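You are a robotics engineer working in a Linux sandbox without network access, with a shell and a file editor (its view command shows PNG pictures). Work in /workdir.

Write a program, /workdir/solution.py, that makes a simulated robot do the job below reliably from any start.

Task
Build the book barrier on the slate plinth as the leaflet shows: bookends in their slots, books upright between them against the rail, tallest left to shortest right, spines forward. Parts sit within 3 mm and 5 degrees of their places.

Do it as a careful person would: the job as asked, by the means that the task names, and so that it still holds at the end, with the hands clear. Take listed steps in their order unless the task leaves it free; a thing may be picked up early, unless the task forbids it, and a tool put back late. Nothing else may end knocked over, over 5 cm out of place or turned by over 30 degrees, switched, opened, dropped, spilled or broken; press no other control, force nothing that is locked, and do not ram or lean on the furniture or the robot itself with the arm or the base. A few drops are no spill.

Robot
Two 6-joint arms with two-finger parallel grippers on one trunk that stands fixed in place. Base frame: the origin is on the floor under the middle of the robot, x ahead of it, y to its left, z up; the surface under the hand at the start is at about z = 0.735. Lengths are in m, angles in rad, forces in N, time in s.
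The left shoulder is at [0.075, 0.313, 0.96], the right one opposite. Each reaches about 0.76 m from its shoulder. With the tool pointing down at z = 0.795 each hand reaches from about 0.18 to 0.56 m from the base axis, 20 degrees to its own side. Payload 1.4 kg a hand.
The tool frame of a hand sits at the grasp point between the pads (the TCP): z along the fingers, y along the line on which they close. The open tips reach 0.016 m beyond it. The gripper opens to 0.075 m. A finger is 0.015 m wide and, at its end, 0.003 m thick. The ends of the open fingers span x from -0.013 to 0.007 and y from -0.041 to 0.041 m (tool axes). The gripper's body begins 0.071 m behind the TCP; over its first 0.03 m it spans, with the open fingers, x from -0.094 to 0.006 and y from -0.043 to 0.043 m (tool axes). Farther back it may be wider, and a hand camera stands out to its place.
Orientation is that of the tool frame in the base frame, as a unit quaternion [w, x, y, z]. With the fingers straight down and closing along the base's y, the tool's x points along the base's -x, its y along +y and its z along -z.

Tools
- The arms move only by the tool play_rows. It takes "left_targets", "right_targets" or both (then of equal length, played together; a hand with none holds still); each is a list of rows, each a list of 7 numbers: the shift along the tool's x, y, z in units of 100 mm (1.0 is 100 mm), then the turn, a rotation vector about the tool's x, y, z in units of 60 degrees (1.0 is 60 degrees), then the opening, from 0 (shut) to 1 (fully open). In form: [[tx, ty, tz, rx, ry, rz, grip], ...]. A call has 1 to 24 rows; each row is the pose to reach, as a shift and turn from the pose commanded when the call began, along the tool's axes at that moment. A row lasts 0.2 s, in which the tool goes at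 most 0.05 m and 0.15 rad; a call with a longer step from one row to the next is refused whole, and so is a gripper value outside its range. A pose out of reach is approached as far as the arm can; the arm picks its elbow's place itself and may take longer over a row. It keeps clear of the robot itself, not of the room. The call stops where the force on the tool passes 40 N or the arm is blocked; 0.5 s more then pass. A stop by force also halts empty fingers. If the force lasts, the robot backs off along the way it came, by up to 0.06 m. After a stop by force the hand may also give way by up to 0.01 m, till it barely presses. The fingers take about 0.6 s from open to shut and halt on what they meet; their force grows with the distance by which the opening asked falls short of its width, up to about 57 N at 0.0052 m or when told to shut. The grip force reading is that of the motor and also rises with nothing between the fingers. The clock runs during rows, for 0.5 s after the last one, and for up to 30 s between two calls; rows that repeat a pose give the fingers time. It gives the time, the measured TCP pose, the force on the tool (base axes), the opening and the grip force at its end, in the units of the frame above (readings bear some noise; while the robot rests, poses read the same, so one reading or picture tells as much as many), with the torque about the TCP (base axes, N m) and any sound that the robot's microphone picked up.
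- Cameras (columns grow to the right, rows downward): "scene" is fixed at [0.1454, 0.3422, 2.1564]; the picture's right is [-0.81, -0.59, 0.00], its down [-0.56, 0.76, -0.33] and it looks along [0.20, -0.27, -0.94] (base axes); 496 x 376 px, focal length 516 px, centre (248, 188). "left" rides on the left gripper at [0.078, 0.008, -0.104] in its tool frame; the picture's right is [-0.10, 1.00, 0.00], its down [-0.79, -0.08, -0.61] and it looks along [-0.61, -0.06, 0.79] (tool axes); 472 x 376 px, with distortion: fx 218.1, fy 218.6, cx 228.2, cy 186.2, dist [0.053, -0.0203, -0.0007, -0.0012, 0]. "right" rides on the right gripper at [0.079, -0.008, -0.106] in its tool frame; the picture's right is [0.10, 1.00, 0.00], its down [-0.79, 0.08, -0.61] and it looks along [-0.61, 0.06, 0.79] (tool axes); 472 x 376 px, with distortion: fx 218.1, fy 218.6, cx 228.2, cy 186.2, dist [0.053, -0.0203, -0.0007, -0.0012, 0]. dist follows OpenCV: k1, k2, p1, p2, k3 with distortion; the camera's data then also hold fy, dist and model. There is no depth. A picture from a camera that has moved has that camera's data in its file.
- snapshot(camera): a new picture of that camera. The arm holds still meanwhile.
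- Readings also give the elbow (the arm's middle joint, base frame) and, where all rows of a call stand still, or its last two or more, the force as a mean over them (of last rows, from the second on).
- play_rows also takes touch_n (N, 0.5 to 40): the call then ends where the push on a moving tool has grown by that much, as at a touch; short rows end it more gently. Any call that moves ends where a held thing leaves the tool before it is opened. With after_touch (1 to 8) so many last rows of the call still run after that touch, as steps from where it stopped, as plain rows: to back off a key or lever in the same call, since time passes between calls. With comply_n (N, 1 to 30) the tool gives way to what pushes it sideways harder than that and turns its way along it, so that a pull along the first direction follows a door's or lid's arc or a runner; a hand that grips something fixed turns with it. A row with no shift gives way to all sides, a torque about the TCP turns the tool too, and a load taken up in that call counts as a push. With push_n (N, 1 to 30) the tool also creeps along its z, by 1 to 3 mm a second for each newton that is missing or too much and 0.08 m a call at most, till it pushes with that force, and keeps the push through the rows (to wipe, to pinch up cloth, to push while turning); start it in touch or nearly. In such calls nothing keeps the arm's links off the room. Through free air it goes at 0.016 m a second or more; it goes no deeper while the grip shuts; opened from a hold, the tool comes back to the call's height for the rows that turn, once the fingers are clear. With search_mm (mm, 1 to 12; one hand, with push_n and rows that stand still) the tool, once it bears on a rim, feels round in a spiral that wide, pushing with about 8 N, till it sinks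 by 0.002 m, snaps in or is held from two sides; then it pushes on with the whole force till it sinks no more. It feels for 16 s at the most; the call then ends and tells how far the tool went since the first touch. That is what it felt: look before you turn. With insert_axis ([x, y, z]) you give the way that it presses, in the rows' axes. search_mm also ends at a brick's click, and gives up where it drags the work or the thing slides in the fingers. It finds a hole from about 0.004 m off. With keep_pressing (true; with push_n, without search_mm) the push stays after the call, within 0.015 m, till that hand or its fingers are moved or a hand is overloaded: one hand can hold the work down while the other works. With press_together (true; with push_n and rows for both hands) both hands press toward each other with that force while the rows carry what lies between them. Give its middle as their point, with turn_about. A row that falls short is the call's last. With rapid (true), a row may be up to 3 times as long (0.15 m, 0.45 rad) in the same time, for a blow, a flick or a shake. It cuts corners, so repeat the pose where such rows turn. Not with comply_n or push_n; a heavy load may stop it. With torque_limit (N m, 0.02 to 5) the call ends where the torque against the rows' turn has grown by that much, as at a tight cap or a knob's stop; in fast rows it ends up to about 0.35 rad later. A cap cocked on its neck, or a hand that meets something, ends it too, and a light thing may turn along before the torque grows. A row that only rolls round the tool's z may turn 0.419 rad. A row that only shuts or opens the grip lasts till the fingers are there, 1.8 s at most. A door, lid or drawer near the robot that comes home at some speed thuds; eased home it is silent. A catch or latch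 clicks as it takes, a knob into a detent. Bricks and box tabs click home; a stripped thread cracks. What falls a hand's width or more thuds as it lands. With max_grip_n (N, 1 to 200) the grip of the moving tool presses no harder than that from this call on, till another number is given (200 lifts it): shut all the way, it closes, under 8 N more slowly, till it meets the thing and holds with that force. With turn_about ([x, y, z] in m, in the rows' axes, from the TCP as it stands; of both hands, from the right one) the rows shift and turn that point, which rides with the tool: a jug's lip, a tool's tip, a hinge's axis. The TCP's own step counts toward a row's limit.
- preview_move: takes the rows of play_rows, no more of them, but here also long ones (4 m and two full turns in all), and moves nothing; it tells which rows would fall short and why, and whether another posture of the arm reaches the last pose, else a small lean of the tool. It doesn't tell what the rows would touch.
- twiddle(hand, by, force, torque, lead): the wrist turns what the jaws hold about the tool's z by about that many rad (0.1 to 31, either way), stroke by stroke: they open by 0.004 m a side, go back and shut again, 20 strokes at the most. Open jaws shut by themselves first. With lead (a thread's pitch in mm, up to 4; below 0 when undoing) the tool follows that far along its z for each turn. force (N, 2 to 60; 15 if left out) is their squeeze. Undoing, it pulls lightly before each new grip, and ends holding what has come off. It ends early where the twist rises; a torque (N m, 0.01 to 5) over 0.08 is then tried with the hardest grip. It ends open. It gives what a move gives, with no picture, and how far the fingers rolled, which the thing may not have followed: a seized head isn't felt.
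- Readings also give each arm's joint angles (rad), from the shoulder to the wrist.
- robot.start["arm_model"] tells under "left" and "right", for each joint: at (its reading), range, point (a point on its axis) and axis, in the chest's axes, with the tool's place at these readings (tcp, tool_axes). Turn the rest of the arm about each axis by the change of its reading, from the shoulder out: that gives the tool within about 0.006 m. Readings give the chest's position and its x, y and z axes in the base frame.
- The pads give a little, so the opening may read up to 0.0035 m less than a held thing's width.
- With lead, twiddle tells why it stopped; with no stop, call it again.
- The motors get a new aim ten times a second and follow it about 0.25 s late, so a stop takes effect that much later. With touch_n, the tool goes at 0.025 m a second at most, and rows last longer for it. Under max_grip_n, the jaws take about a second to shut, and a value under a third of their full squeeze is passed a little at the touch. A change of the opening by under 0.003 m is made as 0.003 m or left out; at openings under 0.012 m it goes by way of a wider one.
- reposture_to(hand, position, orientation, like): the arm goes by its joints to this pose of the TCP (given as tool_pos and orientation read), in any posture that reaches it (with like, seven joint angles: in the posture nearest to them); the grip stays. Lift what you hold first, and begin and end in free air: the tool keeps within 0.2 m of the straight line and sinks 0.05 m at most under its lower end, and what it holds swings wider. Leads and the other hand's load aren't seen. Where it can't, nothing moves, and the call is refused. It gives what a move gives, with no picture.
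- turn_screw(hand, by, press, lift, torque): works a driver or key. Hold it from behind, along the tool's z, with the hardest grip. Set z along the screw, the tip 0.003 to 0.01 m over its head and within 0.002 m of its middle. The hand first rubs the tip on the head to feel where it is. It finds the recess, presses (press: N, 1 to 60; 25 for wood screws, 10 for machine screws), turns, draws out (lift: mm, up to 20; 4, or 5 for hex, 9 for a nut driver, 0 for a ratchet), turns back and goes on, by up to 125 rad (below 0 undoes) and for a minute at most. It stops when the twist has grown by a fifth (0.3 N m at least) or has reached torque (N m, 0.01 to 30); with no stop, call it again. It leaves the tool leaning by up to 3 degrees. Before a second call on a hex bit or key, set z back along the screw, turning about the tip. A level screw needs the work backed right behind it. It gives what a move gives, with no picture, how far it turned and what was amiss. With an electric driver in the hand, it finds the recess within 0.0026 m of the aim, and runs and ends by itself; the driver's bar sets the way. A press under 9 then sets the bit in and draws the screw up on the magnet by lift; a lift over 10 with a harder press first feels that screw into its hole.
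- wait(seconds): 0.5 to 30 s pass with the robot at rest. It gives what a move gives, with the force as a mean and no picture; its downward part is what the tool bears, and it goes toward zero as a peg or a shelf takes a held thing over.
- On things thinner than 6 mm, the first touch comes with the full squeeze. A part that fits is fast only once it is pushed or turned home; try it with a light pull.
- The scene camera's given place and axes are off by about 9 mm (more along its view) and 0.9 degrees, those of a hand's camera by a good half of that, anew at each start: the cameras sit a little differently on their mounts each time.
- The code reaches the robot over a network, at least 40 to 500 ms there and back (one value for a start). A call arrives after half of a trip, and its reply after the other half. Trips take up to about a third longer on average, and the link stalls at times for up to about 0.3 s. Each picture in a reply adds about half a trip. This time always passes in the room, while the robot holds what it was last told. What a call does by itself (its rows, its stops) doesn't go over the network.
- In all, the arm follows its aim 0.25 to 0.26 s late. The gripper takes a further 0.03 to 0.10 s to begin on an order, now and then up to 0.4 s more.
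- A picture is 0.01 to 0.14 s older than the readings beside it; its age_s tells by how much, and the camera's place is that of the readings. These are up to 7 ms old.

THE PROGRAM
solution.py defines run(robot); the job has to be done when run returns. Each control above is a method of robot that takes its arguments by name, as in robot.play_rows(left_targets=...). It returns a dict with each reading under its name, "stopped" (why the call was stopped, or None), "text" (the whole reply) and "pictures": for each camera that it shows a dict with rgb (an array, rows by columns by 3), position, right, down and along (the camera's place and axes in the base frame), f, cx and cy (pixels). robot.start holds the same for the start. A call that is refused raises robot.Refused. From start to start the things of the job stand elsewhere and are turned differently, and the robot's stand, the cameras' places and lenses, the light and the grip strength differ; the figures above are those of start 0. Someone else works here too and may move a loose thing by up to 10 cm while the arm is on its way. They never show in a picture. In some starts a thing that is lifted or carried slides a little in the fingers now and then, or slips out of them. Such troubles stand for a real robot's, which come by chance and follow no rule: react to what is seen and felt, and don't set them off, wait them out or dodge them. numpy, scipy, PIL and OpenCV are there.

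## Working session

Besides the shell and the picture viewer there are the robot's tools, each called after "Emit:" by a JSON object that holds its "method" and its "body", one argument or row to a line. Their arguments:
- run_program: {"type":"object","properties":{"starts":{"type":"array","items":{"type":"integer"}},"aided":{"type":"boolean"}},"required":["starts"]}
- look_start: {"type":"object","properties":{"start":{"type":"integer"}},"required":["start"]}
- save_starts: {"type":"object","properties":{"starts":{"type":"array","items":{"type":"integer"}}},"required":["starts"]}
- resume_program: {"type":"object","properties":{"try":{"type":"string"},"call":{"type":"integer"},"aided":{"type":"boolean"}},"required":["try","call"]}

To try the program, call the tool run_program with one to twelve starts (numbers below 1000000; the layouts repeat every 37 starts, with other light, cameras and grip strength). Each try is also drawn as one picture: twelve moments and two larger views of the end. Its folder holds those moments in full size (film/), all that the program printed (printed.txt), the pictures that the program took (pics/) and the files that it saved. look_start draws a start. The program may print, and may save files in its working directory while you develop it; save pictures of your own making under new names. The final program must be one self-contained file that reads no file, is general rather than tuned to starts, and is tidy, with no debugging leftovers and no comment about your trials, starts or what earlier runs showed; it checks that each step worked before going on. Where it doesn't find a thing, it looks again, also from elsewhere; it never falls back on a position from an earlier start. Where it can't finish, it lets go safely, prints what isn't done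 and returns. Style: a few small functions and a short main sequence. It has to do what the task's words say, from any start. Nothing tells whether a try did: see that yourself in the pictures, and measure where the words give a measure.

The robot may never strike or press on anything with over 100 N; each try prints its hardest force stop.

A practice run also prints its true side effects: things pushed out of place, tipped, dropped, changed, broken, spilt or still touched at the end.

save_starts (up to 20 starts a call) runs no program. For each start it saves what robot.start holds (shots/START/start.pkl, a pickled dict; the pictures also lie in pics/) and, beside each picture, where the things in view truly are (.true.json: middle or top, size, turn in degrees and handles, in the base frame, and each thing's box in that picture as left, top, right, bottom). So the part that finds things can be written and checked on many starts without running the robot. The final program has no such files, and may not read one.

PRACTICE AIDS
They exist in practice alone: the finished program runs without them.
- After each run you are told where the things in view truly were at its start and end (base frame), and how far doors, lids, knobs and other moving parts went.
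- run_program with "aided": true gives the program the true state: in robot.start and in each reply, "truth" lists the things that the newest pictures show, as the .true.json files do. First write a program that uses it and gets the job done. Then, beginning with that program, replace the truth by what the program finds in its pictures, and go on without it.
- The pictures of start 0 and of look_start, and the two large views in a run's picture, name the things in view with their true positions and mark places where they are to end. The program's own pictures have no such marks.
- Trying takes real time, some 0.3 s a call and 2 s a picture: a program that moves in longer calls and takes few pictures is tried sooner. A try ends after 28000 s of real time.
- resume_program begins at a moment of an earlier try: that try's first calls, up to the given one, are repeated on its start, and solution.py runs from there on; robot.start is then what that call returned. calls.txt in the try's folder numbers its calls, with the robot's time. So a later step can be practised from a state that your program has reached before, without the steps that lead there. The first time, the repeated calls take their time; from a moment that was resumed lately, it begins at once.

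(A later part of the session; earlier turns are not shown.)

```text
truly, at the start (base frame, m): granite bookend middle [0.6, 0.334, 0.826], turned -90.0 degrees; granite bookend middle [0.6, -0.206, 0.826], turned -90.0 degrees; black pocket book middle [0.437, -0.199, 0.837], turned -90.0 degrees; white pocket book middle [0.437, 0.388, 0.833], turned -90.0 degrees; green pocket book middle [0.437, -0.321, 0.829], turned -90.0 degrees; yellow pocket book middle [0.437, 0.266, 0.825], turned -90.0 degrees; blue pocket book middle [0.425, 0.449, 0.821], turned -90.0 degrees; pink pocket book middle [0.425, -0.26, 0.817], turned -90.0 degrees; brown pocket book middle [0.425, 0.327, 0.813], turned -90.0 degrees; orange pocket book middle [0.425, -0.138, 0.809], turned -90.0 degrees; brown shipping box back bottom flap middle [0.361, -0.241, 0.612], turned to 0.0 degrees (shut 90.0, open 0.0); label feeder middle [0.458, 0.41, 0.646], turned 0.0 degrees
truly, at the end (base frame, m): granite bookend middle [0.6, 0.334, 0.826], turned -90.0 degrees; granite bookend middle [0.6, -0.206, 0.826], turned -90.0 degrees; black pocket book middle [0.437, -0.199, 0.837], turned -90.0 degrees; white pocket book middle [0.437, 0.388, 0.833], turned -90.0 degrees; green pocket book middle [0.437, -0.321, 0.829], turned -90.0 degrees; yellow pocket book middle [0.437, 0.266, 0.825], turned -90.0 degrees; blue pocket book middle [0.425, 0.449, 0.821], turned -90.0 degrees; pink pocket book middle [0.425, -0.26, 0.817], turned -90.0 degrees; brown pocket book middle [0.425, 0.327, 0.813], turned -90.0 degrees; orange pocket book middle [0.425, -0.138, 0.809], turned -90.0 degrees; slate plinth middle [0.43, 0.064, 0.77], turned -90.0 degrees
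truly, parts that move: brown shipping box back bottom flap turns from 90 (shut) to 0 (open) degrees: 0 at the start, 0 to 0 on the way, 0 at the end
left cmd [0.33 0.36 1.02] err mm [-1.  -0.1  1.5] dq mrad [-4.  3. -9. 10. -6. -3.] F [-0.3, -0.6, -0.4] g 0.0752  
left cmd [0.42 0.26 1.02] err mm [ 0.7  1.  -0.9] dq mrad [-4. -0.  3. -4. -4. -3.] F [-1.0, -0.6, -0.4] g 0.0148  
left cmd [0.36 0.1  1.  ] err mm [ 1.2 -0.3  0.7] dq mrad [-4.  1. -5. -2. -5. -3.] F [-0.7, 0.5, -0.9] g 0.0148  
left cmd [0.4  0.04 0.99] err mm [-0.6 -0.2  0.7] dq mrad [-2. -4.  6. -4. -6. -2.] F [-0.9, 1.2, -1.2] g 0.0744  
left cmd [0.3  0.22 0.97] err mm [-0.3 -2.3  2.2] dq mrad [  9.  12. -18.  17.   4.   9.] F [0.1, -1.5, -0.3] g 0.0148  
left cmd [0.4  0.33 1.12] err mm [-0.8 -0.9  0.3] dq mrad [ 9. -0. -7. 10. 15.  5.] F [-0.3, -0.2, -1.4] g 0.0752  
left cmd [0.4  0.33 1.12] err mm [ 0.3 -1.6  1. ] dq mrad [  7.   7. -12.  12.   5.   3.] F [0.1, 0.0, -1.3] g 0.0448  
left cmd [0.4  0.33 1.12] err mm [ 0.4 -0.9  1.5] dq mrad [  5.   5. -12.  10.   5.   1.] F [0.2, -0.8, 0.4] g 0.0152  
right cmd [ 0.33 -0.36  1.02] err mm [-2.3  1.8 -0.5] dq mrad [11. -2.  3.  7. 10.  6.] F [0.3, 0.0, 0.3] g 0.0752  
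right cmd [ 0.42 -0.26  1.02] err mm [-6.6  0.2  1.4] dq mrad [ -0. -18.  15.  10.  -9.  -3.] F [-0.8, -0.3, 0.2] g 0.0152  
right cmd [ 0.36 -0.1   1.  ] err mm [-1.7  2.8  0. ] dq mrad [ 6. -1.  2. -4. -7.  0.] F [-1.0, 0.3, -0.2] g 0.0152  
right cmd [ 0.4  -0.04  0.99] err mm [-2.9  1.4  1.6] dq mrad [ 6.  1. -9. 12. -4.  3.] F [-0.7, -0.5, 0.3] g 0.0744  
right cmd [ 0.3  -0.22  0.97] err mm [2.2 2.  1.8] dq mrad [ 9.  9. -8. -4.  9.  6.] F [0.8, 0.0, 0.2] g 0.0152  
right cmd [ 0.4  -0.33  1.12] err mm [ 0.3  0.2 -4.5] dq mrad [ 3.  2. 12. -7.  8.  7.] F [0.0, 0.4, -0.4] g 0.0752  
right cmd [ 0.4  -0.33  1.12] err mm [ 0.9  0.  -3.9] dq mrad [ 2.  3.  9. -6.  3.  3.] F [0.7, 0.5, -0.2] g 0.0448  
right cmd [ 0.4  -0.33  1.12] err mm [ 1.3  0.1 -3.4] dq mrad [ 3.  3.  9. -8.  6.  3.] F [-0.6, 0.0, 0.1] g 0.0152

start 6: the program ran to its end; ended at 30 s after 32 calls; force stops 0; side effects: none; picture: runs/008_start6/film.png
truly, at the start (base frame, m): granite bookend middle [0.6, 0.334, 0.826], turned -90.0 degrees; granite bookend middle [0.6, -0.206, 0.826], turned -90.0 degrees; black pocket book middle [0.437, -0.199, 0.837], turned -90.0 degrees; white pocket book middle [0.437, 0.388, 0.833], turned -90.0 degrees; green pocket book middle [0.437, -0.321, 0.829], turned -90.0 degrees; yellow pocket book middle [0.437, 0.266, 0.825], turned -90.0 degrees; blue pocket book middle [0.425, 0.449, 0.821], turned -90.0 degrees; pink pocket book middle [0.425, -0.26, 0.817], turned -90.0 degrees; brown pocket book middle [0.425, 0.327, 0.813], turned -90.0 degrees; orange pocket book middle [0.425, -0.138, 0.809], turned -90.0 degrees
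truly, at the end (base frame, m): granite bookend middle [0.6, 0.334, 0.826], turned -90.0 degrees; granite bookend middle [0.6, -0.206, 0.826], turned -90.0 degrees; black pocket book middle [0.437, -0.199, 0.837], turned -90.0 degrees; white pocket book middle [0.437, 0.388, 0.833], turned -90.0 degrees; green pocket book middle [0.437, -0.321, 0.829], turned -90.0 degrees; yellow pocket book middle [0.437, 0.266, 0.825], turned -90.0 degrees; blue pocket book middle [0.425, 0.449, 0.821], turned -90.0 degrees; pink pocket book middle [0.425, -0.26, 0.817], turned -90.0 degrees; brown pocket book middle [0.425, 0.327, 0.813], turned -90.0 degrees; orange pocket book middle [0.425, -0.138, 0.809], turned -90.0 degrees
truly, parts that move: brown shipping box left bottom flap turns from 90 (shut) to 0 (open) degrees: 0 at the start, 0 to 0 on the way, 0 at the end
left cmd [0.33 0.36 1.02] err mm [ 3.2 -2.4  0.3] dq mrad [ 10.  12. -14.   3.   0.   3.] F [-1.5, 0.5, -0.1] g 0.075  
left cmd [0.42 0.26 1.02] err mm [-0.4  0.5 -1.4] dq mrad [-4.  3.  1.  2. -6. -8.] F [-1.3, 1.2, -0.5] g 0.0148  
left cmd [0.36 0.1  1.  ] err mm [0.1 1.6 1.6] dq mrad [ -5.  -9.   4.  -4.  -5. -13.] F [1.5, -1.5, -0.5] g 0.0148  
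left cmd [0.4  0.04 0.99] err mm [-1.9  3.1  0.4] dq mrad [ -6. -11.  14.  -0.  -6.  -7.] F [-1.0, 0.4, -0.1] g 0.075  
left cmd [0.3  0.22 0.97] err mm [ 0.  -1.5  4.8] dq mrad [  8.   3. -21.  19.   4.   7.] F [0.6, -0.3, 0.8] g 0.0146  
left cmd [0.4  0.33 1.12] err mm [-2.6  1.3 -0.8] dq mrad [-10.  -5.  -1.  13.  -9.  -1.] F [0.0, -0.3, -0.3] g 0.0745  
left cmd [0.4  0.33 1.12] err mm [-2.1  0.8 -0.9] dq mrad [-6. -4. -1. 11. -7. -1.] F [0.5, -0.9, -0.5] g 0.0445  
left cmd [0.4  0.33 1.12] err mm [-2.1  0.9 -0.9] dq mrad [-8. -4. -1. 11. -7. -1.] F [-0.3, -0.4, -0.6] g 0.0146  
right cmd [ 0.33 -0.36  1.02] err mm [ 1.2 -2.8 -4.9] dq mrad [ -5.  10.  10. -13.   3.  -6.] F [0.2, -0.4, -0.6] g 0.075  
right cmd [ 0.42 -0.26  1.02] err mm [-0.6 -0.7 -0.8] dq mrad [-1. -6.  9. -7. -2. -3.] F [-1.4, -0.7, -0.8] g 0.0151  
right cmd [ 0.36 -0.1   1.  ] err mm [-2.1 -1.3  2.4] dq mrad [  1. -15.   8.  -1.  -2.  -6.] F [-0.4, -0.2, -0.5] g 0.0151  
right cmd [ 0.4  -0.04  0.99] err mm [-2.8  0.9  1.9] dq mrad [ 6. -9.  5.  0. -2.  1.] F [-1.1, 0.6, -0.1] g 0.075  
right cmd [ 0.3  -0.22  0.97] err mm [ 0.7 -0.2 -1.5] dq mrad [-5. 11. -2. -2. -4. -1.] F [0.7, 0.9, 0.9] g 0.0146  
right cmd [ 0.4  -0.33  1.12] err mm [-3.9 -0.1 -1.6] dq mrad [ -1. -12.   5.  13.   2.   3.] F [0.6, 0.1, -1.2] g 0.075  
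right cmd [ 0.4  -0.33  1.12] err mm [-3.2  0.  -0.4] dq mrad [  1. -12.   7.   8.   4.   3.] F [-0.4, -0.4, -0.1] g 0.0451  
right cmd [ 0.4  -0.33  1.12] err mm [-3.1 -0.3  0.1] dq mrad [-1. -9.  2. 11.  2.  3.] F [-1.2, 0.5, -1.0] g 0.0151

start 8: the program ran to its end; ended at 31 s after 32 calls; force stops 0; side effects: none; picture: runs/008_start8/film.png
truly, at the start (base frame, m): granite bookend middle [0.6, 0.334, 0.826], turned -90.0 degrees; granite bookend middle [0.6, -0.206, 0.826], turned -90.0 degrees; black pocket book middle [0.437, -0.199, 0.837], turned -90.0 degrees; white pocket book middle [0.437, 0.388, 0.833], turned -90.0 degrees; green pocket book middle [0.437, -0.321, 0.829], turned -90.0 degrees; yellow pocket book middle [0.437, 0.266, 0.825], turned -90.0 degrees; blue pocket book middle [0.425, 0.449, 0.821], turned -90.0 degrees; pink pocket book middle [0.425, -0.26, 0.817], turned -90.0 degrees; brown pocket book middle [0.425, 0.327, 0.813], turned -90.0 degrees; orange pocket book middle [0.425, -0.138, 0.809], turned -90.0 degrees; brown shipping box back bottom flap middle [0.361, -0.241, 0.612], turned to 0.0 degrees (shut 90.0, open 0.0)
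truly, at the end (base frame, m): granite bookend middle [0.6, 0.334, 0.826], turned -90.0 degrees; granite bookend middle [0.6, -0.206, 0.826], turned -90.0 degrees; black pocket book middle [0.437, -0.199, 0.837], turned -90.0 degrees; white pocket book middle [0.437, 0.388, 0.833], turned -90.0 degrees; green pocket book middle [0.437, -0.321, 0.829], turned -90.0 degrees; yellow pocket book middle [0.437, 0.266, 0.825], turned -90.0 degrees; blue pocket book middle [0.425, 0.449, 0.821], turned -90.0 degrees; pink pocket book middle [0.425, -0.26, 0.817], turned -90.0 degrees; brown pocket book middle [0.425, 0.327, 0.813], turned -90.0 degrees; orange pocket book middle [0.425, -0.138, 0.809], turned -90.0 degrees; slate plinth middle [0.43, 0.064, 0.77], turned -90.0 degrees
truly, parts that move: brown shipping box back bottom flap turns from 90 (shut) to 0 (open) degrees: 0 at the start, 0 to 0 on the way, 0 at the end; brown shipping box left bottom flap turns from 90 (shut) to 0 (open) degrees: 0 at the start, 0 to 0 on the way, 0 at the end; brown shipping box left wall turns from 90 (shut) to 0 (open) degrees: 2 at the start, 2 to 2 on the way, 2 at the end
left cmd [0.33 0.36 1.02] err mm [-0.8 -0.9 -1.8] dq mrad [ 1. -1.  7. -3. -4.  1.] F [-1.8, 0.3, -1.1] g 0.075  
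left cmd [0.42 0.26 1.02] err mm [2.5 1.4 1.3] dq mrad [ -6.   5. -10.   1.  -2.  -5.] F [-3.0, 0.2, -2.0] g 0.0151  
left cmd [0.36 0.1  1.  ] err mm [1.2 0.  1.6] dq mrad [-4.  0. -6.  3. -7. -3.] F [-1.5, 1.3, -0.8] g 0.0151  
left cmd [0.4  0.04 0.99] err mm [0.7 1.  2.4] dq mrad [ -5.  -0. -10.   8.  -6.  -8.] F [-1.0, 0.9, -0.7] g 0.0748  
left cmd [0.3  0.22 0.97] err mm [2.5 0.4 2.1] dq mrad [ -4.  12. -15.   8.   3.  -3.] F [0.2, -0.3, 0.4] g 0.0146  
left cmd [0.4  0.33 1.12] err mm [-2.4 -0.3 -1.6] dq mrad [-0. -9.  6.  6. -1.  2.] F [0.2, -0.7, -0.2] g 0.075  
left cmd [0.4  0.33 1.12] err mm [-2.3 -0.5 -1.5] dq mrad [ 2. -9.  6.  6.  1.  0.] F [0.0, -0.4, -0.4] g 0.0451  
left cmd [0.4  0.33 1.12] err mm [-2.3 -0.7 -1.4] dq mrad [ 2. -9.  6.  6.  1.  0.] F [0.1, 0.0, 0.4] g 0.0151  
right cmd [ 0.33 -0.36  1.02] err mm [ 0.2 -0.1 -3.9] dq mrad [-1.  6. 11. -8. -2. -1.] F [-0.4, 0.9, -0.9] g 0.075  
right cmd [ 0.42 -0.26  1.02] err mm [-0.9  0.7 -0.9] dq mrad [-0. -0.  4.  1. -4.  2.] F [-0.7, -0.3, -1.0] g 0.0154  
right cmd [ 0.36 -0.1   1.  ] err mm [-0.5  1.   0.9] dq mrad [ 1.  1. -6.  3. -3. -1.] F [-0.9, -0.1, -0.7] g 0.0154  
right cmd [ 0.4  -0.04  0.99] err mm [-1.5  0.1  2. ] dq mrad [-0. -5. -2.  6. -2.  4.] F [-0.6, -1.7, -0.2] g 0.075  
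right cmd [ 0.3  -0.22  0.97] err mm [2.8 1.6 1.6] dq mrad [  4.  15. -15.   1.   3.   1.] F [0.3, 1.4, 0.2] g 0.0146  
right cmd [ 0.4  -0.33  1.12] err mm [-0.8 -0.6 -2.2] dq mrad [-4. -1.  5.  2. -4.  3.] F [-0.2, 0.4, 0.2] g 0.0745  
right cmd [ 0.4  -0.33  1.12] err mm [-0.8 -0.3 -2.1] dq mrad [-2. -1.  3.  2. -2. -0.] F [-0.5, 1.0, 0.4] g 0.0445  
right cmd [ 0.4  -0.33  1.12] err mm [-0.1 -0.3 -0.6] dq mrad [-2. -3.  5. -5. -2.  0.] F [-0.5, 0.0, -1.1] g 0.0146

start 9: the program ran to its end; ended at 30 s after 32 calls; force stops 0; side effects: none; picture: runs/008_start9/film.png
truly, at the start (base frame, m): granite bookend middle [0.65, 0.284, 0.826], turned -90.0 degrees; granite bookend middle [0.65, -0.256, 0.826], turned -90.0 degrees; black pocket book middle [0.487, -0.249, 0.837], turned -90.0 degrees; white pocket book middle [0.487, 0.338, 0.833], turned -90.0 degrees; green pocket book middle [0.487, -0.371, 0.829], turned -90.0 degrees; yellow pocket book middle [0.487, 0.216, 0.825], turned -90.0 degrees; blue pocket book middle [0.475, 0.399, 0.821], turned -90.0 degrees; pink pocket book middle [0.475, -0.31, 0.817], turned -90.0 degrees; brown pocket book middle [0.475, 0.277, 0.813], turned -90.0 degrees; orange pocket book middle [0.475, -0.188, 0.809], turned -90.0 degrees; brown shipping box back bottom flap middle [0.411, -0.291, 0.612], turned to 0.0 degrees (shut 90.0, open 0.0)
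truly, at the end (base frame, m): granite bookend middle [0.65, 0.284, 0.826], turned -90.0 degrees; granite bookend middle [0.65, -0.256, 0.826], turned -90.0 degrees; black pocket book middle [0.487, -0.249, 0.837], turned -90.0 degrees; white pocket book middle [0.487, 0.338, 0.833], turned -90.0 degrees; green pocket book middle [0.487, -0.371, 0.829], turned -90.0 degrees; yellow pocket book middle [0.487, 0.216, 0.825], turned -90.0 degrees; blue pocket book middle [0.475, 0.399, 0.821], turned -90.0 degrees; pink pocket book middle [0.475, -0.31, 0.817], turned -90.0 degrees; brown pocket book middle [0.475, 0.277, 0.813], turned -90.0 degrees; orange pocket book middle [0.475, -0.188, 0.809], turned -90.0 degrees
truly, parts that move: brown shipping box back bottom flap turns from 90 (shut) to 0 (open) degrees: 0 at the start, 0 to 0 on the way, 0 at the end; brown shipping box left bottom flap turns from 90 (shut) to 0 (open) degrees: 0 at the start, 0 to 0 on the way, 0 at the end; brown shipping box front bottom flap turns from 90 (shut) to 0 (open) degrees: 0 at the start, 0 to 0 on the way, 0 at the end
left cmd [0.33 0.36 1.02] err mm [-1.4 -0.4 -1.9] dq mrad [ 1.  6.  2.  5. -1. -4.] F [0.2, 0.3, -0.7] g 0.0749  
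left cmd [0.42 0.26 1.02] err mm [-0.9 -0.9  0.5] dq mrad [ 2. -1. -1.  3. -2.  2.] F [-2.8, 0.1, -1.7] g 0.0148  
left cmd [0.36 0.1  1.  ] err mm [-0.9 -0.5  0.2] dq mrad [  3. -11.  16. -14.  -2.  -1.] F [-0.2, 0.2, -0.4] g 0.0148  
left cmd [0.4  0.04 0.99] err mm [-2.   1.2  0.8] dq mrad [ -0. -12.  15.  -4.  -4.  -3.] F [-1.3, 0.3, -1.0] g 0.0749  
left cmd [0.3  0.22 0.97] err mm [ 1.3 -0.8  0.9] dq mrad [ 3.  5. -6. -0.  2.  3.] F [0.2, -1.6, 0.6] g 0.0151  
left cmd [0.4  0.33 1.12] err mm [-1.5 -0.6 -1.7] dq mrad [ 0. -5.  4.  6. -2.  3.] F [0.2, -0.5, -0.1] g 0.0749  
left cmd [0.4  0.33 1.12] err mm [-1.2 -0.6 -0.8] dq mrad [ 0. -5.  6.  2. -1.  3.] F [0.2, -0.9, -1.2] g 0.0447  
left cmd [0.4  0.33 1.12] err mm [-1.2 -1.  -0.9] dq mrad [ 2. -5.  4.  2. -1.  3.] F [0.0, 0.0, 0.6] g 0.0148  
right cmd [ 0.33 -0.36  1.02] err mm [ 0.8 -1.1 -0.9] dq mrad [-4.  7. -3.  2. -2. -5.] F [1.6, 0.2, 0.5] g 0.0749  
right cmd [ 0.42 -0.26  1.02] err mm [-0.8 -1.1 -0.1] dq mrad [-6. -8. 11. -6. -7. -5.] F [-1.4, -0.7, -0.4] g 0.0156  
right cmd [ 0.36 -0.1   1.  ] err mm [ 0.2 -0.6  0.5] dq mrad [ -4.  -9.  11. -10.  -5.  -8.] F [0.0, -1.0, -0.1] g 0.0156  
right cmd [ 0.4  -0.04  0.99] err mm [-1.5 -0.4  0. ] dq mrad [-0. -2.  4.  3. -2. -1.] F [-0.4, -1.9, -0.7] g 0.0749  
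right cmd [ 0.3  -0.22  0.97] err mm [ 0.3  0.6 -0.6] dq mrad [ 3.  5. -2.  1.  2.  6.] F [-0.3, 0.7, 0.0] g 0.0151  
right cmd [ 0.4  -0.33  1.12] err mm [-1.5  1.2 -2.4] dq mrad [ 6. -8. 11.  0. 11.  4.] F [-0.9, 0.2, -0.1] g 0.0749  
right cmd [ 0.4  -0.33  1.12] err mm [-0.8  0.6 -2.2] dq mrad [ 6. -3.  6.  1. 11.  4.] F [0.0, -0.5, -0.5] g 0.045  
right cmd [ 0.4  -0.33  1.12] err mm [-0.7  0.5 -1.7] dq mrad [-1. -3.  6.  0. -3. -1.] F [0.4, 1.1, -1.0] g 0.0151

start 10: the program ran to its end; ended at 29 s after 32 calls; force stops 0; side effects: none; picture: runs/008_start10/film.png
truly, at the start (base frame, m): granite bookend middle [0.6, 0.284, 0.826], turned -90.0 degrees; granite bookend middle [0.6, -0.256, 0.826], turned -90.0 degrees; black pocket book middle [0.437, -0.249, 0.837], turned -90.0 degrees; white pocket book middle [0.437, 0.338, 0.833], turned -90.0 degrees; green pocket book middle [0.437, -0.371, 0.829], turned -90.0 degrees; yellow pocket book middle [0.437, 0.216, 0.825], turned -90.0 degrees; blue pocket book middle [0.425, 0.399, 0.821], turned -90.0 degrees; pink pocket book middle [0.425, -0.31, 0.817], turned -90.0 degrees; brown pocket book middle [0.425, 0.277, 0.813], turned -90.0 degrees; orange pocket book middle [0.425, -0.188, 0.809], turned -90.0 degrees
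truly, at the end (base frame, m): granite bookend middle [0.6, 0.284, 0.826], turned -90.0 degrees; granite bookend middle [0.6, -0.256, 0.826], turned -90.0 degrees; black pocket book middle [0.437, -0.249, 0.837], turned -90.0 degrees; white pocket book middle [0.437, 0.338, 0.833], turned -90.0 degrees; green pocket book middle [0.437, -0.371, 0.829], turned -90.0 degrees; yellow pocket book middle [0.437, 0.216, 0.825], turned -90.0 degrees; blue pocket book middle [0.425, 0.399, 0.821], turned -90.0 degrees; pink pocket book middle [0.425, -0.31, 0.817], turned -90.0 degrees; brown pocket book middle [0.425, 0.277, 0.813], turned -90.0 degrees; orange pocket book middle [0.425, -0.188, 0.809], turned -90.0 degrees
truly, parts that move: brown shipping box left bottom flap turns from 90 (shut) to 0 (open) degrees: 0 at the start, 0 to 0 on the way, 0 at the end; brown shipping box left wall turns from 90 (shut) to 0 (open) degrees: 2 at the start, 2 to 2 on the way, 2 at the end; brown shipping box front bottom flap turns from 90 (shut) to 0 (open) degrees: 0 at the start, 0 to 0 on the way, 0 at the end
left cmd [0.33 0.36 1.02] err mm [-0.8  1.  -0.6] dq mrad [ -4.   6.  -4.   8.  -5. -11.] F [0.6, -0.3, 0.2] g 0.075  
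left cmd [0.42 0.26 1.02] err mm [-3.1  0.2  0.6] dq mrad [ -2. -12.  12.  -1.  -4.  -0.] F [-0.8, 1.0, -0.1] g 0.0151  
left cmd [0.36 0.1  1.  ] err mm [-0.4 -0.5  1.2] dq mrad [ 1. -2. -2.  1. -5. -5.] F [-0.3, 0.5, 0.8] g 0.0151  
left cmd [0.4  0.04 0.99] err mm [-1.   0.4 -0.3] dq mrad [-2. -4.  3. -1. -6. -4.] F [0.0, 0.6, -0.9] g 0.0748  
left cmd [0.3  0.22 0.97] err mm [-0.3 -1.9  2.4] dq mrad [  8.   2. -13.  13.   4.  10.] F [0.2, -0.2, 0.3] g 0.0153  
left cmd [0.4  0.33 1.12] err mm [-3.8  0.8 -1.1] dq mrad [ -8. -10.   2.  15.  -7.  -1.] F [-0.8, -1.1, -1.0] g 0.075  
left cmd [0.4  0.33 1.12] err mm [-3.8  0.6 -1.1] dq mrad [ -6. -10.   2.  15.  -7.  -1.] F [-0.9, -1.0, 0.7] g 0.045  
left cmd [0.4  0.33 1.12] err mm [-3.8  0.4 -1. ] dq mrad [ -6. -10.   2.  15.  -7.  -1.] F [0.4, 0.7, 0.1] g 0.015  
right cmd [ 0.33 -0.36  1.02] err mm [ 1.2 -1.1 -1.9] dq mrad [-1.  9. -2. -1.  3. -3.] F [0.6, -0.5, 1.3] g 0.075  
right cmd [ 0.42 -0.26  1.02] err mm [-2.3 -1.7 -1.7] dq mrad [ -5. -10.  17.  -8.  -6.  -7.] F [-1.3, -0.2, -1.3] g 0.0151  
right cmd [ 0.36 -0.1   1.  ] err mm [-0.8  0.   1.8] dq mrad [-1. -4. -1.  2. -7. -5.] F [-0.8, 0.2, 0.2] g 0.0151  
right cmd [ 0.4  -0.04  0.99] err mm [ 1.9 -2.3  3.4] dq mrad [ -8.   1. -16.  11.  -8. -10.] F [-1.2, -1.5, -0.7] g 0.075  
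right cmd [ 0.3  -0.22  0.97] err mm [-0.1  1.4  1.2] dq mrad [ 5.  1. -4.  5.  3.  8.] F [0.2, -0.2, 0.5] g 0.0149  
right cmd [ 0.4  -0.33  1.12] err mm [-1.2 -0.5 -2.8] dq mrad [ 2. -3.  7.  2.  8.  1.] F [-0.8, 1.3, -1.2] g 0.075  
right cmd [ 0.4  -0.33  1.12] err mm [-0.8 -0.8 -2.5] dq mrad [-2. -1.  7.  1.  2.  1.] F [-0.3, -0.8, -0.6] g 0.045  
right cmd [ 0.4  -0.33  1.12] err mm [ 0.4 -1.5 -1.5] dq mrad [-4.  2.  0.  2.  1.  1.] F [-1.6, -0.6, -0.2] g 0.015

start 13: the program ran to its end; ended at 34 s after 32 calls; force stops 0; side effects: none; picture: runs/008_start13/film.png
truly, at the start (base frame, m): granite bookend middle [0.65, 0.284, 0.826], turned -90.0 degrees; granite bookend middle [0.65, -0.256, 0.826], turned -90.0 degrees; black pocket book middle [0.487, -0.249, 0.837], turned -90.0 degrees; white pocket book middle [0.487, 0.338, 0.833], turned -90.0 degrees; green pocket book middle [0.487, -0.371, 0.829], turned -90.0 degrees; yellow pocket book middle [0.487, 0.216, 0.825], turned -90.0 degrees; blue pocket book middle [0.475, 0.399, 0.821], turned -90.0 degrees; pink pocket book middle [0.475, -0.31, 0.817], turned -90.0 degrees; brown pocket book middle [0.475, 0.277, 0.813], turned -90.0 degrees; orange pocket book middle [0.475, -0.188, 0.809], turned -90.0 degrees; brown shipping box back bottom flap middle [0.411, -0.291, 0.612], turned to 0.0 degrees (shut 90.0, open 0.0)
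truly, at the end (base frame, m): granite bookend middle [0.65, 0.284, 0.826], turned -90.0 degrees; granite bookend middle [0.65, -0.256, 0.826], turned -90.0 degrees; black pocket book middle [0.487, -0.249, 0.837], turned -90.0 degrees; white pocket book middle [0.487, 0.338, 0.833], turned -90.0 degrees; green pocket book middle [0.487, -0.371, 0.829], turned -90.0 degrees; yellow pocket book middle [0.487, 0.216, 0.825], turned -90.0 degrees; blue pocket book middle [0.475, 0.399, 0.821], turned -90.0 degrees; pink pocket book middle [0.475, -0.31, 0.817], turned -90.0 degrees; brown pocket book middle [0.475, 0.277, 0.813], turned -90.0 degrees; orange pocket book middle [0.475, -0.188, 0.809], turned -90.0 degrees
truly, parts that move: brown shipping box back bottom flap turns from 90 (shut) to 0 (open) degrees: 0 at the start, 0 to 0 on the way, 0 at the end; brown shipping box left bottom flap turns from 90 (shut) to 0 (open) degrees: 0 at the start, 0 to 0 on the way, 0 at the end; brown shipping box front bottom flap turns from 90 (shut) to 0 (open) degrees: 0 at the start, 0 to 0 on the way, 0 at the end
left cmd [0.33 0.36 1.02] err mm [-0.9 -1.2 -0.8] dq mrad [ 3.  2. -0.  5. -1.  1.] F [-0.8, -1.2, -0.3] g 0.075  
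left cmd [0.42 0.26 1.02] err mm [-0.9  0.1  0.9] dq mrad [-2. -7.  6. -3. -4. -7.] F [-0.9, 0.2, -0.1] g 0.0153  
left cmd [0.36 0.1  1.  ] err mm [ 0.7 -2.2  1.8] dq mrad [  3.   4. -12.   5.  -5.  -1.] F [0.0, 0.1, -0.9] g 0.0153  
left cmd [0.4  0.04 0.99] err mm [ 1.9 -0.4  0.8] dq mrad [ -4.   7. -14.   6.  -4.  -8.] F [0.4, -0.3, 0.2] g 0.075  
left cmd [0.3  0.22 0.97] err mm [ 1.1 -1.5 -0.1] dq mrad [  5.  12. -10.   5.   5.   8.] F [0.6, -1.0, 1.5] g 0.0151  
left cmd [0.4  0.33 1.12] err mm [-0.7  0.9 -1.8] dq mrad [-8. -3.  6. -1. -8. -0.] F [0.3, -0.1, -0.9] g 0.0748  
left cmd [0.4  0.33 1.12] err mm [-0.6  0.4 -1.3] dq mrad [-5. -1.  3.  2. -6. -0.] F [-0.5, 0.4, -0.5] g 0.0447  
left cmd [0.4  0.33 1.12] err mm [ 0.4  0.9 -0.6] dq mrad [-5.  4. -3.  4. -6. -0.] F [-0.4, -0.7, -0.4] g 0.0147  
right cmd [ 0.33 -0.36  1.02] err mm [-2.9 -2.2 -2.7] dq mrad [-10.  -3.  13.  -2.  -1. -10.] F [0.6, 0.4, -0.3] g 0.075  
right cmd [ 0.42 -0.26  1.02] err mm [-1.1  1.3  1. ] dq mrad [ 4. -8.  6. -1.  0. -2.] F [-0.7, -0.8, -1.7] g 0.0151  
right cmd [ 0.36 -0.1   1.  ] err mm [ 1.3 -1.3  1.4] dq mrad [-3. -2.  0. -2.  2. -5.] F [1.6, 1.7, 1.7] g 0.0151  
right cmd [ 0.4  -0.04  0.99] err mm [-0.1 -1.6  0.5] dq mrad [-3. -4.  3.  1. -2. -3.] F [0.3, -0.6, 0.1] g 0.075  
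right cmd [ 0.3  -0.22  0.97] err mm [0.2 1.3 2.1] dq mrad [  9.   8. -15.  12.  10.  11.] F [0.3, -0.3, 0.5] g 0.0151  
right cmd [ 0.4  -0.33  1.12] err mm [-1.2  2.3 -2. ] dq mrad [10. -3.  2.  8. 12.  7.] F [-0.2, 1.6, -1.7] g 0.0748  
right cmd [ 0.4  -0.33  1.12] err mm [-1.2  2.5 -1.9] dq mrad [12. -3.  2.  8. 12.  7.] F [-0.4, 0.1, 0.1] g 0.0447  
right cmd [ 0.4  -0.33  1.12] err mm [-1.1  2.7 -1.8] dq mrad [12. -3.  2.  8. 12.  7.] F [-0.4, -0.1, -0.1] g 0.0147

start 22: the program ran to its end; ended at 34 s after 32 calls; force stops 0; side effects: none; picture: runs/008_start22/film.png
truly, at the start (base frame, m): granite bookend middle [0.65, 0.334, 0.826], turned -90.0 degrees; granite bookend middle [0.65, -0.206, 0.826], turned -90.0 degrees; black pocket book middle [0.487, -0.199, 0.837], turned -90.0 degrees; white pocket book middle [0.487, 0.388, 0.833], turned -90.0 degrees; green pocket book middle [0.487, -0.321, 0.829], turned -90.0 degrees; yellow pocket book middle [0.487, 0.266, 0.825], turned -90.0 degrees; blue pocket book middle [0.475, 0.449, 0.821], turned -90.0 degrees; pink pocket book middle [0.475, -0.26, 0.817], turned -90.0 degrees; brown pocket book middle [0.475, 0.327, 0.813], turned -90.0 degrees; orange pocket book middle [0.475, -0.138, 0.809], turned -90.0 degrees; brown shipping box back bottom flap middle [0.411, -0.241, 0.612], turned to 0.0 degrees (shut 90.0, open 0.0)
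truly, at the end (base frame, m): granite bookend middle [0.65, 0.334, 0.826], turned -90.0 degrees; granite bookend middle [0.65, -0.206, 0.826], turned -90.0 degrees; black pocket book middle [0.487, -0.199, 0.837], turned -90.0 degrees; white pocket book middle [0.487, 0.388, 0.833], turned -90.0 degrees; green pocket book middle [0.487, -0.321, 0.829], turned -90.0 degrees; yellow pocket book middle [0.487, 0.266, 0.825], turned -90.0 degrees; blue pocket book middle [0.475, 0.449, 0.821], turned -90.0 degrees; pink pocket book middle [0.475, -0.26, 0.817], turned -90.0 degrees; brown pocket book middle [0.475, 0.327, 0.813], turned -90.0 degrees; orange pocket book middle [0.475, -0.138, 0.809], turned -90.0 degrees
truly, parts that move: brown shipping box back bottom flap turns from 90 (shut) to 0 (open) degrees: 0 at the start, 0 to 0 on the way, 0 at the end; brown shipping box left bottom flap turns from 90 (shut) to 0 (open) degrees: 0 at the start, 0 to 0 on the way, 0 at the end; brown shipping box front bottom flap turns from 90 (shut) to 0 (open) degrees: 0 at the start, 0 to 0 on the way, 0 at the end
left cmd [0.33 0.36 1.02] err mm [-1.2  1.  -0.6] dq mrad [-6.  3. -1.  6. -3. -4.] F [-0.2, -0.3, -0.9] g 0.075  
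left cmd [0.42 0.26 1.02] err mm [-0.2 -0.1 -0.4] dq mrad [-1. -2.  5. -4. -2. -0.] F [-0.8, -0.3, 0.4] g 0.015  
left cmd [0.36 0.1  1.  ] err mm [-0.9  0.6 -0.2] dq mrad [-1. -8.  9. -6. -2. -1.] F [-0.7, 0.5, -1.0] g 0.015  
left cmd [0.4  0.04 0.99] err mm [-0.9  1.9  0.7] dq mrad [-4. -8. 11. -3. -4. -7.] F [-0.4, 1.2, -1.8] g 0.075  
left cmd [0.3  0.22 0.97] err mm [ 0.8 -1.8 -0.4] dq mrad [ 9.  8. -3. -2.  6.  6.] F [0.5, -0.5, -0.1] g 0.0154  
left cmd [0.4  0.33 1.12] err mm [-1.3  0.4 -3.5] dq mrad [-4. -0.  7.  6. -4.  1.] F [-1.2, -0.1, -0.8] g 0.075  
left cmd [0.4  0.33 1.12] err mm [-1.   0.4 -3.6] dq mrad [-4. -0.  7.  4. -2.  1.] F [0.7, 0.4, -1.2] g 0.0451  
left cmd [0.4  0.33 1.12] err mm [-1.   0.2 -3.5] dq mrad [-2. -0.  7.  4. -2.  1.] F [-0.3, 0.1, -0.3] g 0.015  
right cmd [ 0.33 -0.36  1.02] err mm [-0.8 -0.7 -2.2] dq mrad [-1. 10. -2.  6.  3. -1.] F [-0.5, 1.1, -0.7] g 0.075  
right cmd [ 0.42 -0.26  1.02] err mm [ 0.8 -0.4  0.4] dq mrad [-4.  5. -5.  3. -7. -5.] F [0.6, -0.3, -1.3] g 0.0145  
right cmd [ 0.36 -0.1   1.  ] err mm [ 0.4 -0.3  0.6] dq mrad [-4. -4.  2. -6. -5. -6.] F [1.1, 0.6, 0.9] g 0.0145  
right cmd [ 0.4  -0.04  0.99] err mm [ 0.  -0.9  1.8] dq mrad [-2. -3. -1.  3. -2.  1.] F [-0.3, -0.7, -1.1] g 0.075  
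right cmd [ 0.3  -0.22  0.97] err mm [-0.7  0.5 -0.7] dq mrad [ 7. 10. -8. 12.  8.  9.] F [1.0, 0.7, -0.5] g 0.0152  
right cmd [ 0.4  -0.33  1.12] err mm [ 0.   0.8 -2.9] dq mrad [3. 2. 5. 0. 3. 1.] F [-0.5, 0.1, -0.3] g 0.0746  
right cmd [ 0.4  -0.33  1.12] err mm [ 0.1  0.8 -0.6] dq mrad [ 3.  5. -5.  7.  3.  1.] F [-0.1, 0.1, -1.0] g 0.0447  
right cmd [ 0.4  -0.33  1.12] err mm [ 0.1  0.7 -0.5] dq mrad [ 3.  5. -5.  7.  3.  1.] F [-0.3, 0.7, -0.7] g 0.0145

start 27: the program ran to its end; ended at 34 s after 32 calls; force stops 0; side effects: none; picture: runs/008_start27/film.png
truly, at the start (base frame, m): granite bookend middle [0.65, 0.334, 0.826], turned -90.0 degrees; granite bookend middle [0.65, -0.206, 0.826], turned -90.0 degrees; black pocket book middle [0.487, -0.199, 0.837], turned -90.0 degrees; white pocket book middle [0.487, 0.388, 0.833], turned -90.0 degrees; green pocket book middle [0.487, -0.321, 0.829], turned -90.0 degrees; yellow pocket book middle [0.487, 0.266, 0.825], turned -90.0 degrees; blue pocket book middle [0.475, 0.449, 0.821], turned -90.0 degrees; pink pocket book middle [0.475, -0.26, 0.817], turned -90.0 degrees; brown pocket book middle [0.475, 0.327, 0.813], turned -90.0 degrees; orange pocket book middle [0.475, -0.138, 0.809], turned -90.0 degrees; brown shipping box back bottom flap middle [0.411, -0.241, 0.612], turned to 0.0 degrees (shut 90.0, open 0.0)
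truly, at the end (base frame, m): granite bookend middle [0.65, 0.334, 0.826], turned -90.0 degrees; granite bookend middle [0.65, -0.206, 0.826], turned -90.0 degrees; black pocket book middle [0.487, -0.199, 0.837], turned -90.0 degrees; white pocket book middle [0.487, 0.388, 0.833], turned -90.0 degrees; green pocket book middle [0.487, -0.321, 0.829], turned -90.0 degrees; yellow pocket book middle [0.487, 0.266, 0.825], turned -90.0 degrees; blue pocket book middle [0.475, 0.449, 0.821], turned -90.0 degrees; pink pocket book middle [0.475, -0.26, 0.817], turned -90.0 degrees; brown pocket book middle [0.475, 0.327, 0.813], turned -90.0 degrees; orange pocket book middle [0.475, -0.138, 0.809], turned -90.0 degrees
truly, parts that move: brown shipping box back bottom flap turns from 90 (shut) to 0 (open) degrees: 0 at the start, 0 to 0 on the way, 0 at the end; brown shipping box left bottom flap turns from 90 (shut) to 0 (open) degrees: 0 at the start, 0 to 0 on the way, 0 at the end; brown shipping box front bottom flap turns from 90 (shut) to 0 (open) degrees: 0 at the start, 0 to 0 on the way, 0 at the end
left cmd [0.33 0.36 1.02] err mm [-1.5 -1.1 -2.4] dq mrad [ 1.  2.  6.  3. -4. -4.] F [-0.1, 0.3, -0.5] g 0.0749  
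left cmd [0.42 0.26 1.02] err mm [-0.4 -0.6 -0.1] dq mrad [ 1.  4. -4.  8. -4. -5.] F [-0.2, 1.2, 0.0] g 0.0155  
left cmd [0.36 0.1  1.  ] err mm [-1.7 -2.   1.4] dq mrad [ 6. -4.  1.  1. -0.  6.] F [-0.8, 0.7, -0.5] g 0.0155  
left cmd [0.4  0.04 0.99] err mm [-3.   0.5  1.6] dq mrad [-1. -5. -0. 10. -8. -4.] F [-1.0, 0.1, 0.6] g 0.0749  
left cmd [0.3  0.22 0.97] err mm [ 1.1 -2.7  1. ] dq mrad [ 8.  8. -5. -0.  4.  9.] F [0.3, 0.0, 0.7] g 0.0152  
left cmd [0.4  0.33 1.12] err mm [-1.8 -0.5 -3.3] dq mrad [ 3. -0.  3. 12.  6.  2.] F [-0.1, -0.7, -0.3] g 0.0749  
left cmd [0.4  0.33 1.12] err mm [-1.9 -0.4 -3.1] dq mrad [-0. -2.  3. 12. -2. -1.] F [0.1, -0.1, 0.6] g 0.0449  
left cmd [0.4  0.33 1.12] err mm [-1.3 -0.3 -3.1] dq mrad [-0.  2.  3. 10. -2. -1.] F [-0.6, -0.1, 0.2] g 0.0149  
right cmd [ 0.33 -0.36  1.02] err mm [-1.8 -0.9 -1.1] dq mrad [-4.  3.  1.  6.  1. -4.] F [0.4, -1.1, 0.1] g 0.0749  
right cmd [ 0.42 -0.26  1.02] err mm [-2.  -0.3  1.1] dq mrad [-0. -6.  3.  4.  0. -5.] F [-0.6, 0.1, -1.2] g 0.0149  
right cmd [ 0.36 -0.1   1.  ] err mm [-1.5  0.3  1. ] dq mrad [ 3. -4.  0.  1. -2. -1.] F [-0.7, -0.5, -0.8] g 0.0149  
right cmd [ 0.4  -0.04  0.99] err mm [-3.3 -2.1  1.4] dq mrad [-2. -8.  6.  9. -8. -6.] F [-0.2, -0.6, -0.2] g 0.0749  
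right cmd [ 0.3  -0.22  0.97] err mm [1.  1.  2.2] dq mrad [ 9.  1. -6.  0. 14. 11.] F [1.5, 0.6, 0.0] g 0.0152  
right cmd [ 0.4  -0.33  1.12] err mm [-1.3  0.4 -3.1] dq mrad [ 5. -0.  3.  9. 10.  1.] F [-0.5, -0.6, -1.4] g 0.0749  
right cmd [ 0.4  -0.33  1.12] err mm [-1.1  0.3 -2.2] dq mrad [ 3. -1.  3.  6.  5.  1.] F [0.4, -0.2, -0.4] g 0.0449  
right cmd [ 0.4  -0.33  1.12] err mm [-0.9  0.1 -1.9] dq mrad [ 2. -1.  3.  4.  5.  3.] F [-0.5, -0.3, 0.7] g 0.0149

start 32: the program ran to its end; ended at 39 s after 32 calls; force stops 0; side effects: none; picture: runs/008_start32/film.png
truly, at the start (base frame, m): granite bookend middle [0.65, 0.334, 0.826], turned -90.0 degrees; granite bookend middle [0.65, -0.206, 0.826], turned -90.0 degrees; black pocket book middle [0.487, -0.199, 0.837], turned -90.0 degrees; white pocket book middle [0.487, 0.388, 0.833], turned -90.0 degrees; green pocket book middle [0.487, -0.321, 0.829], turned -90.0 degrees; yellow pocket book middle [0.487, 0.266, 0.825], turned -90.0 degrees; blue pocket book middle [0.475, 0.449, 0.821], turned -90.0 degrees; pink pocket book middle [0.475, -0.26, 0.817], turned -90.0 degrees; brown pocket book middle [0.475, 0.327, 0.813], turned -90.0 degrees; orange pocket book middle [0.475, -0.138, 0.809], turned -90.0 degrees; brown shipping box back bottom flap middle [0.411, -0.241, 0.612], turned to 0.0 degrees (shut 90.0, open 0.0)
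truly, at the end (base frame, m): granite bookend middle [0.65, 0.334, 0.826], turned -90.0 degrees; granite bookend middle [0.65, -0.206, 0.826], turned -90.0 degrees; black pocket book middle [0.487, -0.199, 0.837], turned -90.0 degrees; white pocket book middle [0.487, 0.388, 0.833], turned -90.0 degrees; green pocket book middle [0.487, -0.321, 0.829], turned -90.0 degrees; yellow pocket book middle [0.487, 0.266, 0.825], turned -90.0 degrees; blue pocket book middle [0.475, 0.449, 0.821], turned -90.0 degrees; pink pocket book middle [0.475, -0.26, 0.817], turned -90.0 degrees; brown pocket book middle [0.475, 0.327, 0.813], turned -90.0 degrees; orange pocket book middle [0.475, -0.138, 0.809], turned -90.0 degrees
truly, parts that move: brown shipping box back bottom flap turns from 90 (shut) to 0 (open) degrees: 0 at the start, 0 to 0 on the way, 0 at the end; brown shipping box left bottom flap turns from 90 (shut) to 0 (open) degrees: 0 at the start, 0 to 0 on the way, 0 at the end; brown shipping box front bottom flap turns from 90 (shut) to 0 (open) degrees: 0 at the start, 0 to 0 on the way, 0 at the end
left cmd [0.33 0.36 1.02] err mm [-0.8 -0.5 -0.8] dq mrad [ -4.   2.   0.   3. -11. -10.] F [0.1, 0.1, 0.0] g 0.0749  
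left cmd [0.42 0.26 1.02] err mm [-1.  -1.4  0.5] dq mrad [ 4. -5.  6. -4. -4. -3.] F [-0.7, 0.7, -0.9] g 0.015  
left cmd [0.36 0.1  1.  ] err mm [-1.9  1.8 -1.4] dq mrad [ -3. -13.  25. -14.  -7. -10.] F [-1.2, 0.1, -0.3] g 0.015  
left cmd [0.4  0.04 0.99] err mm [-3.2  1.7 -1.3] dq mrad [ -0. -18.  31. -13.  -4.  -1.] F [-0.7, 0.4, -0.9] g 0.0745  
left cmd [0.3  0.22 0.97] err mm [-1.4 -0.9 -0.6] dq mrad [ 8.  1. -1.  5.  2.  5.] F [0.9, -0.4, 0.2] g 0.0154  
left cmd [0.4  0.33 1.12] err mm [-2.1 -1.1 -3.6] dq mrad [ 5. -6. 10.  6.  6.  3.] F [-0.5, -0.2, -0.2] g 0.0749  
left cmd [0.4  0.33 1.12] err mm [-1.9 -1.2 -3.3] dq mrad [ 5. -6. 10.  4.  6.  3.] F [0.7, 0.4, -0.3] g 0.0448  
left cmd [0.4  0.33 1.12] err mm [-1.8 -1.3 -3.1] dq mrad [ 7. -6. 10.  4.  6.  3.] F [0.3, 0.4, 0.1] g 0.0147  
right cmd [ 0.33 -0.36  1.02] err mm [-0.5  0.1 -1. ] dq mrad [ 3.  9. -5.  9.  5.  3.] F [-0.3, 0.2, -0.6] g 0.0749  
right cmd [ 0.42 -0.26  1.02] err mm [0.9 0.7 0.3] dq mrad [-1.  4. -5.  3. -6. -0.] F [-0.7, 0.4, -1.1] g 0.0154  
right cmd [ 0.36 -0.1   1.  ] err mm [-2.   1.7 -0.8] dq mrad [  4. -12.  20. -15.  -5.  -0.] F [-0.6, -1.4, -0.9] g 0.0154  
right cmd [ 0.4  -0.04  0.99] err mm [-1.7  0.1  2.3] dq mrad [ 1. -7.  1.  4. -4. -1.] F [-2.8, -2.5, -2.0] g 0.0745  
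right cmd [ 0.3  -0.22  0.97] err mm [-0.1  2.1  1.1] dq mrad [ 11.   9. -12.  12.   8.  13.] F [0.8, 0.2, 1.6] g 0.0154  
right cmd [ 0.4  -0.33  1.12] err mm [-2.3  1.6 -1.3] dq mrad [ 6. -5. -1. 15.  5.  2.] F [-0.3, -0.2, -0.2] g 0.0749  
right cmd [ 0.4  -0.33  1.12] err mm [-1.5  1.8  0. ] dq mrad [ 6. -5. -1.  9.  7.  2.] F [-0.1, -0.6, -0.2] g 0.0448  
right cmd [ 0.4  -0.33  1.12] err mm [-1.4  1.4  0.6] dq mrad [ 6. -3. -4. 13.  5.  2.] F [0.1, 0.0, 0.3] g 0.0147
```

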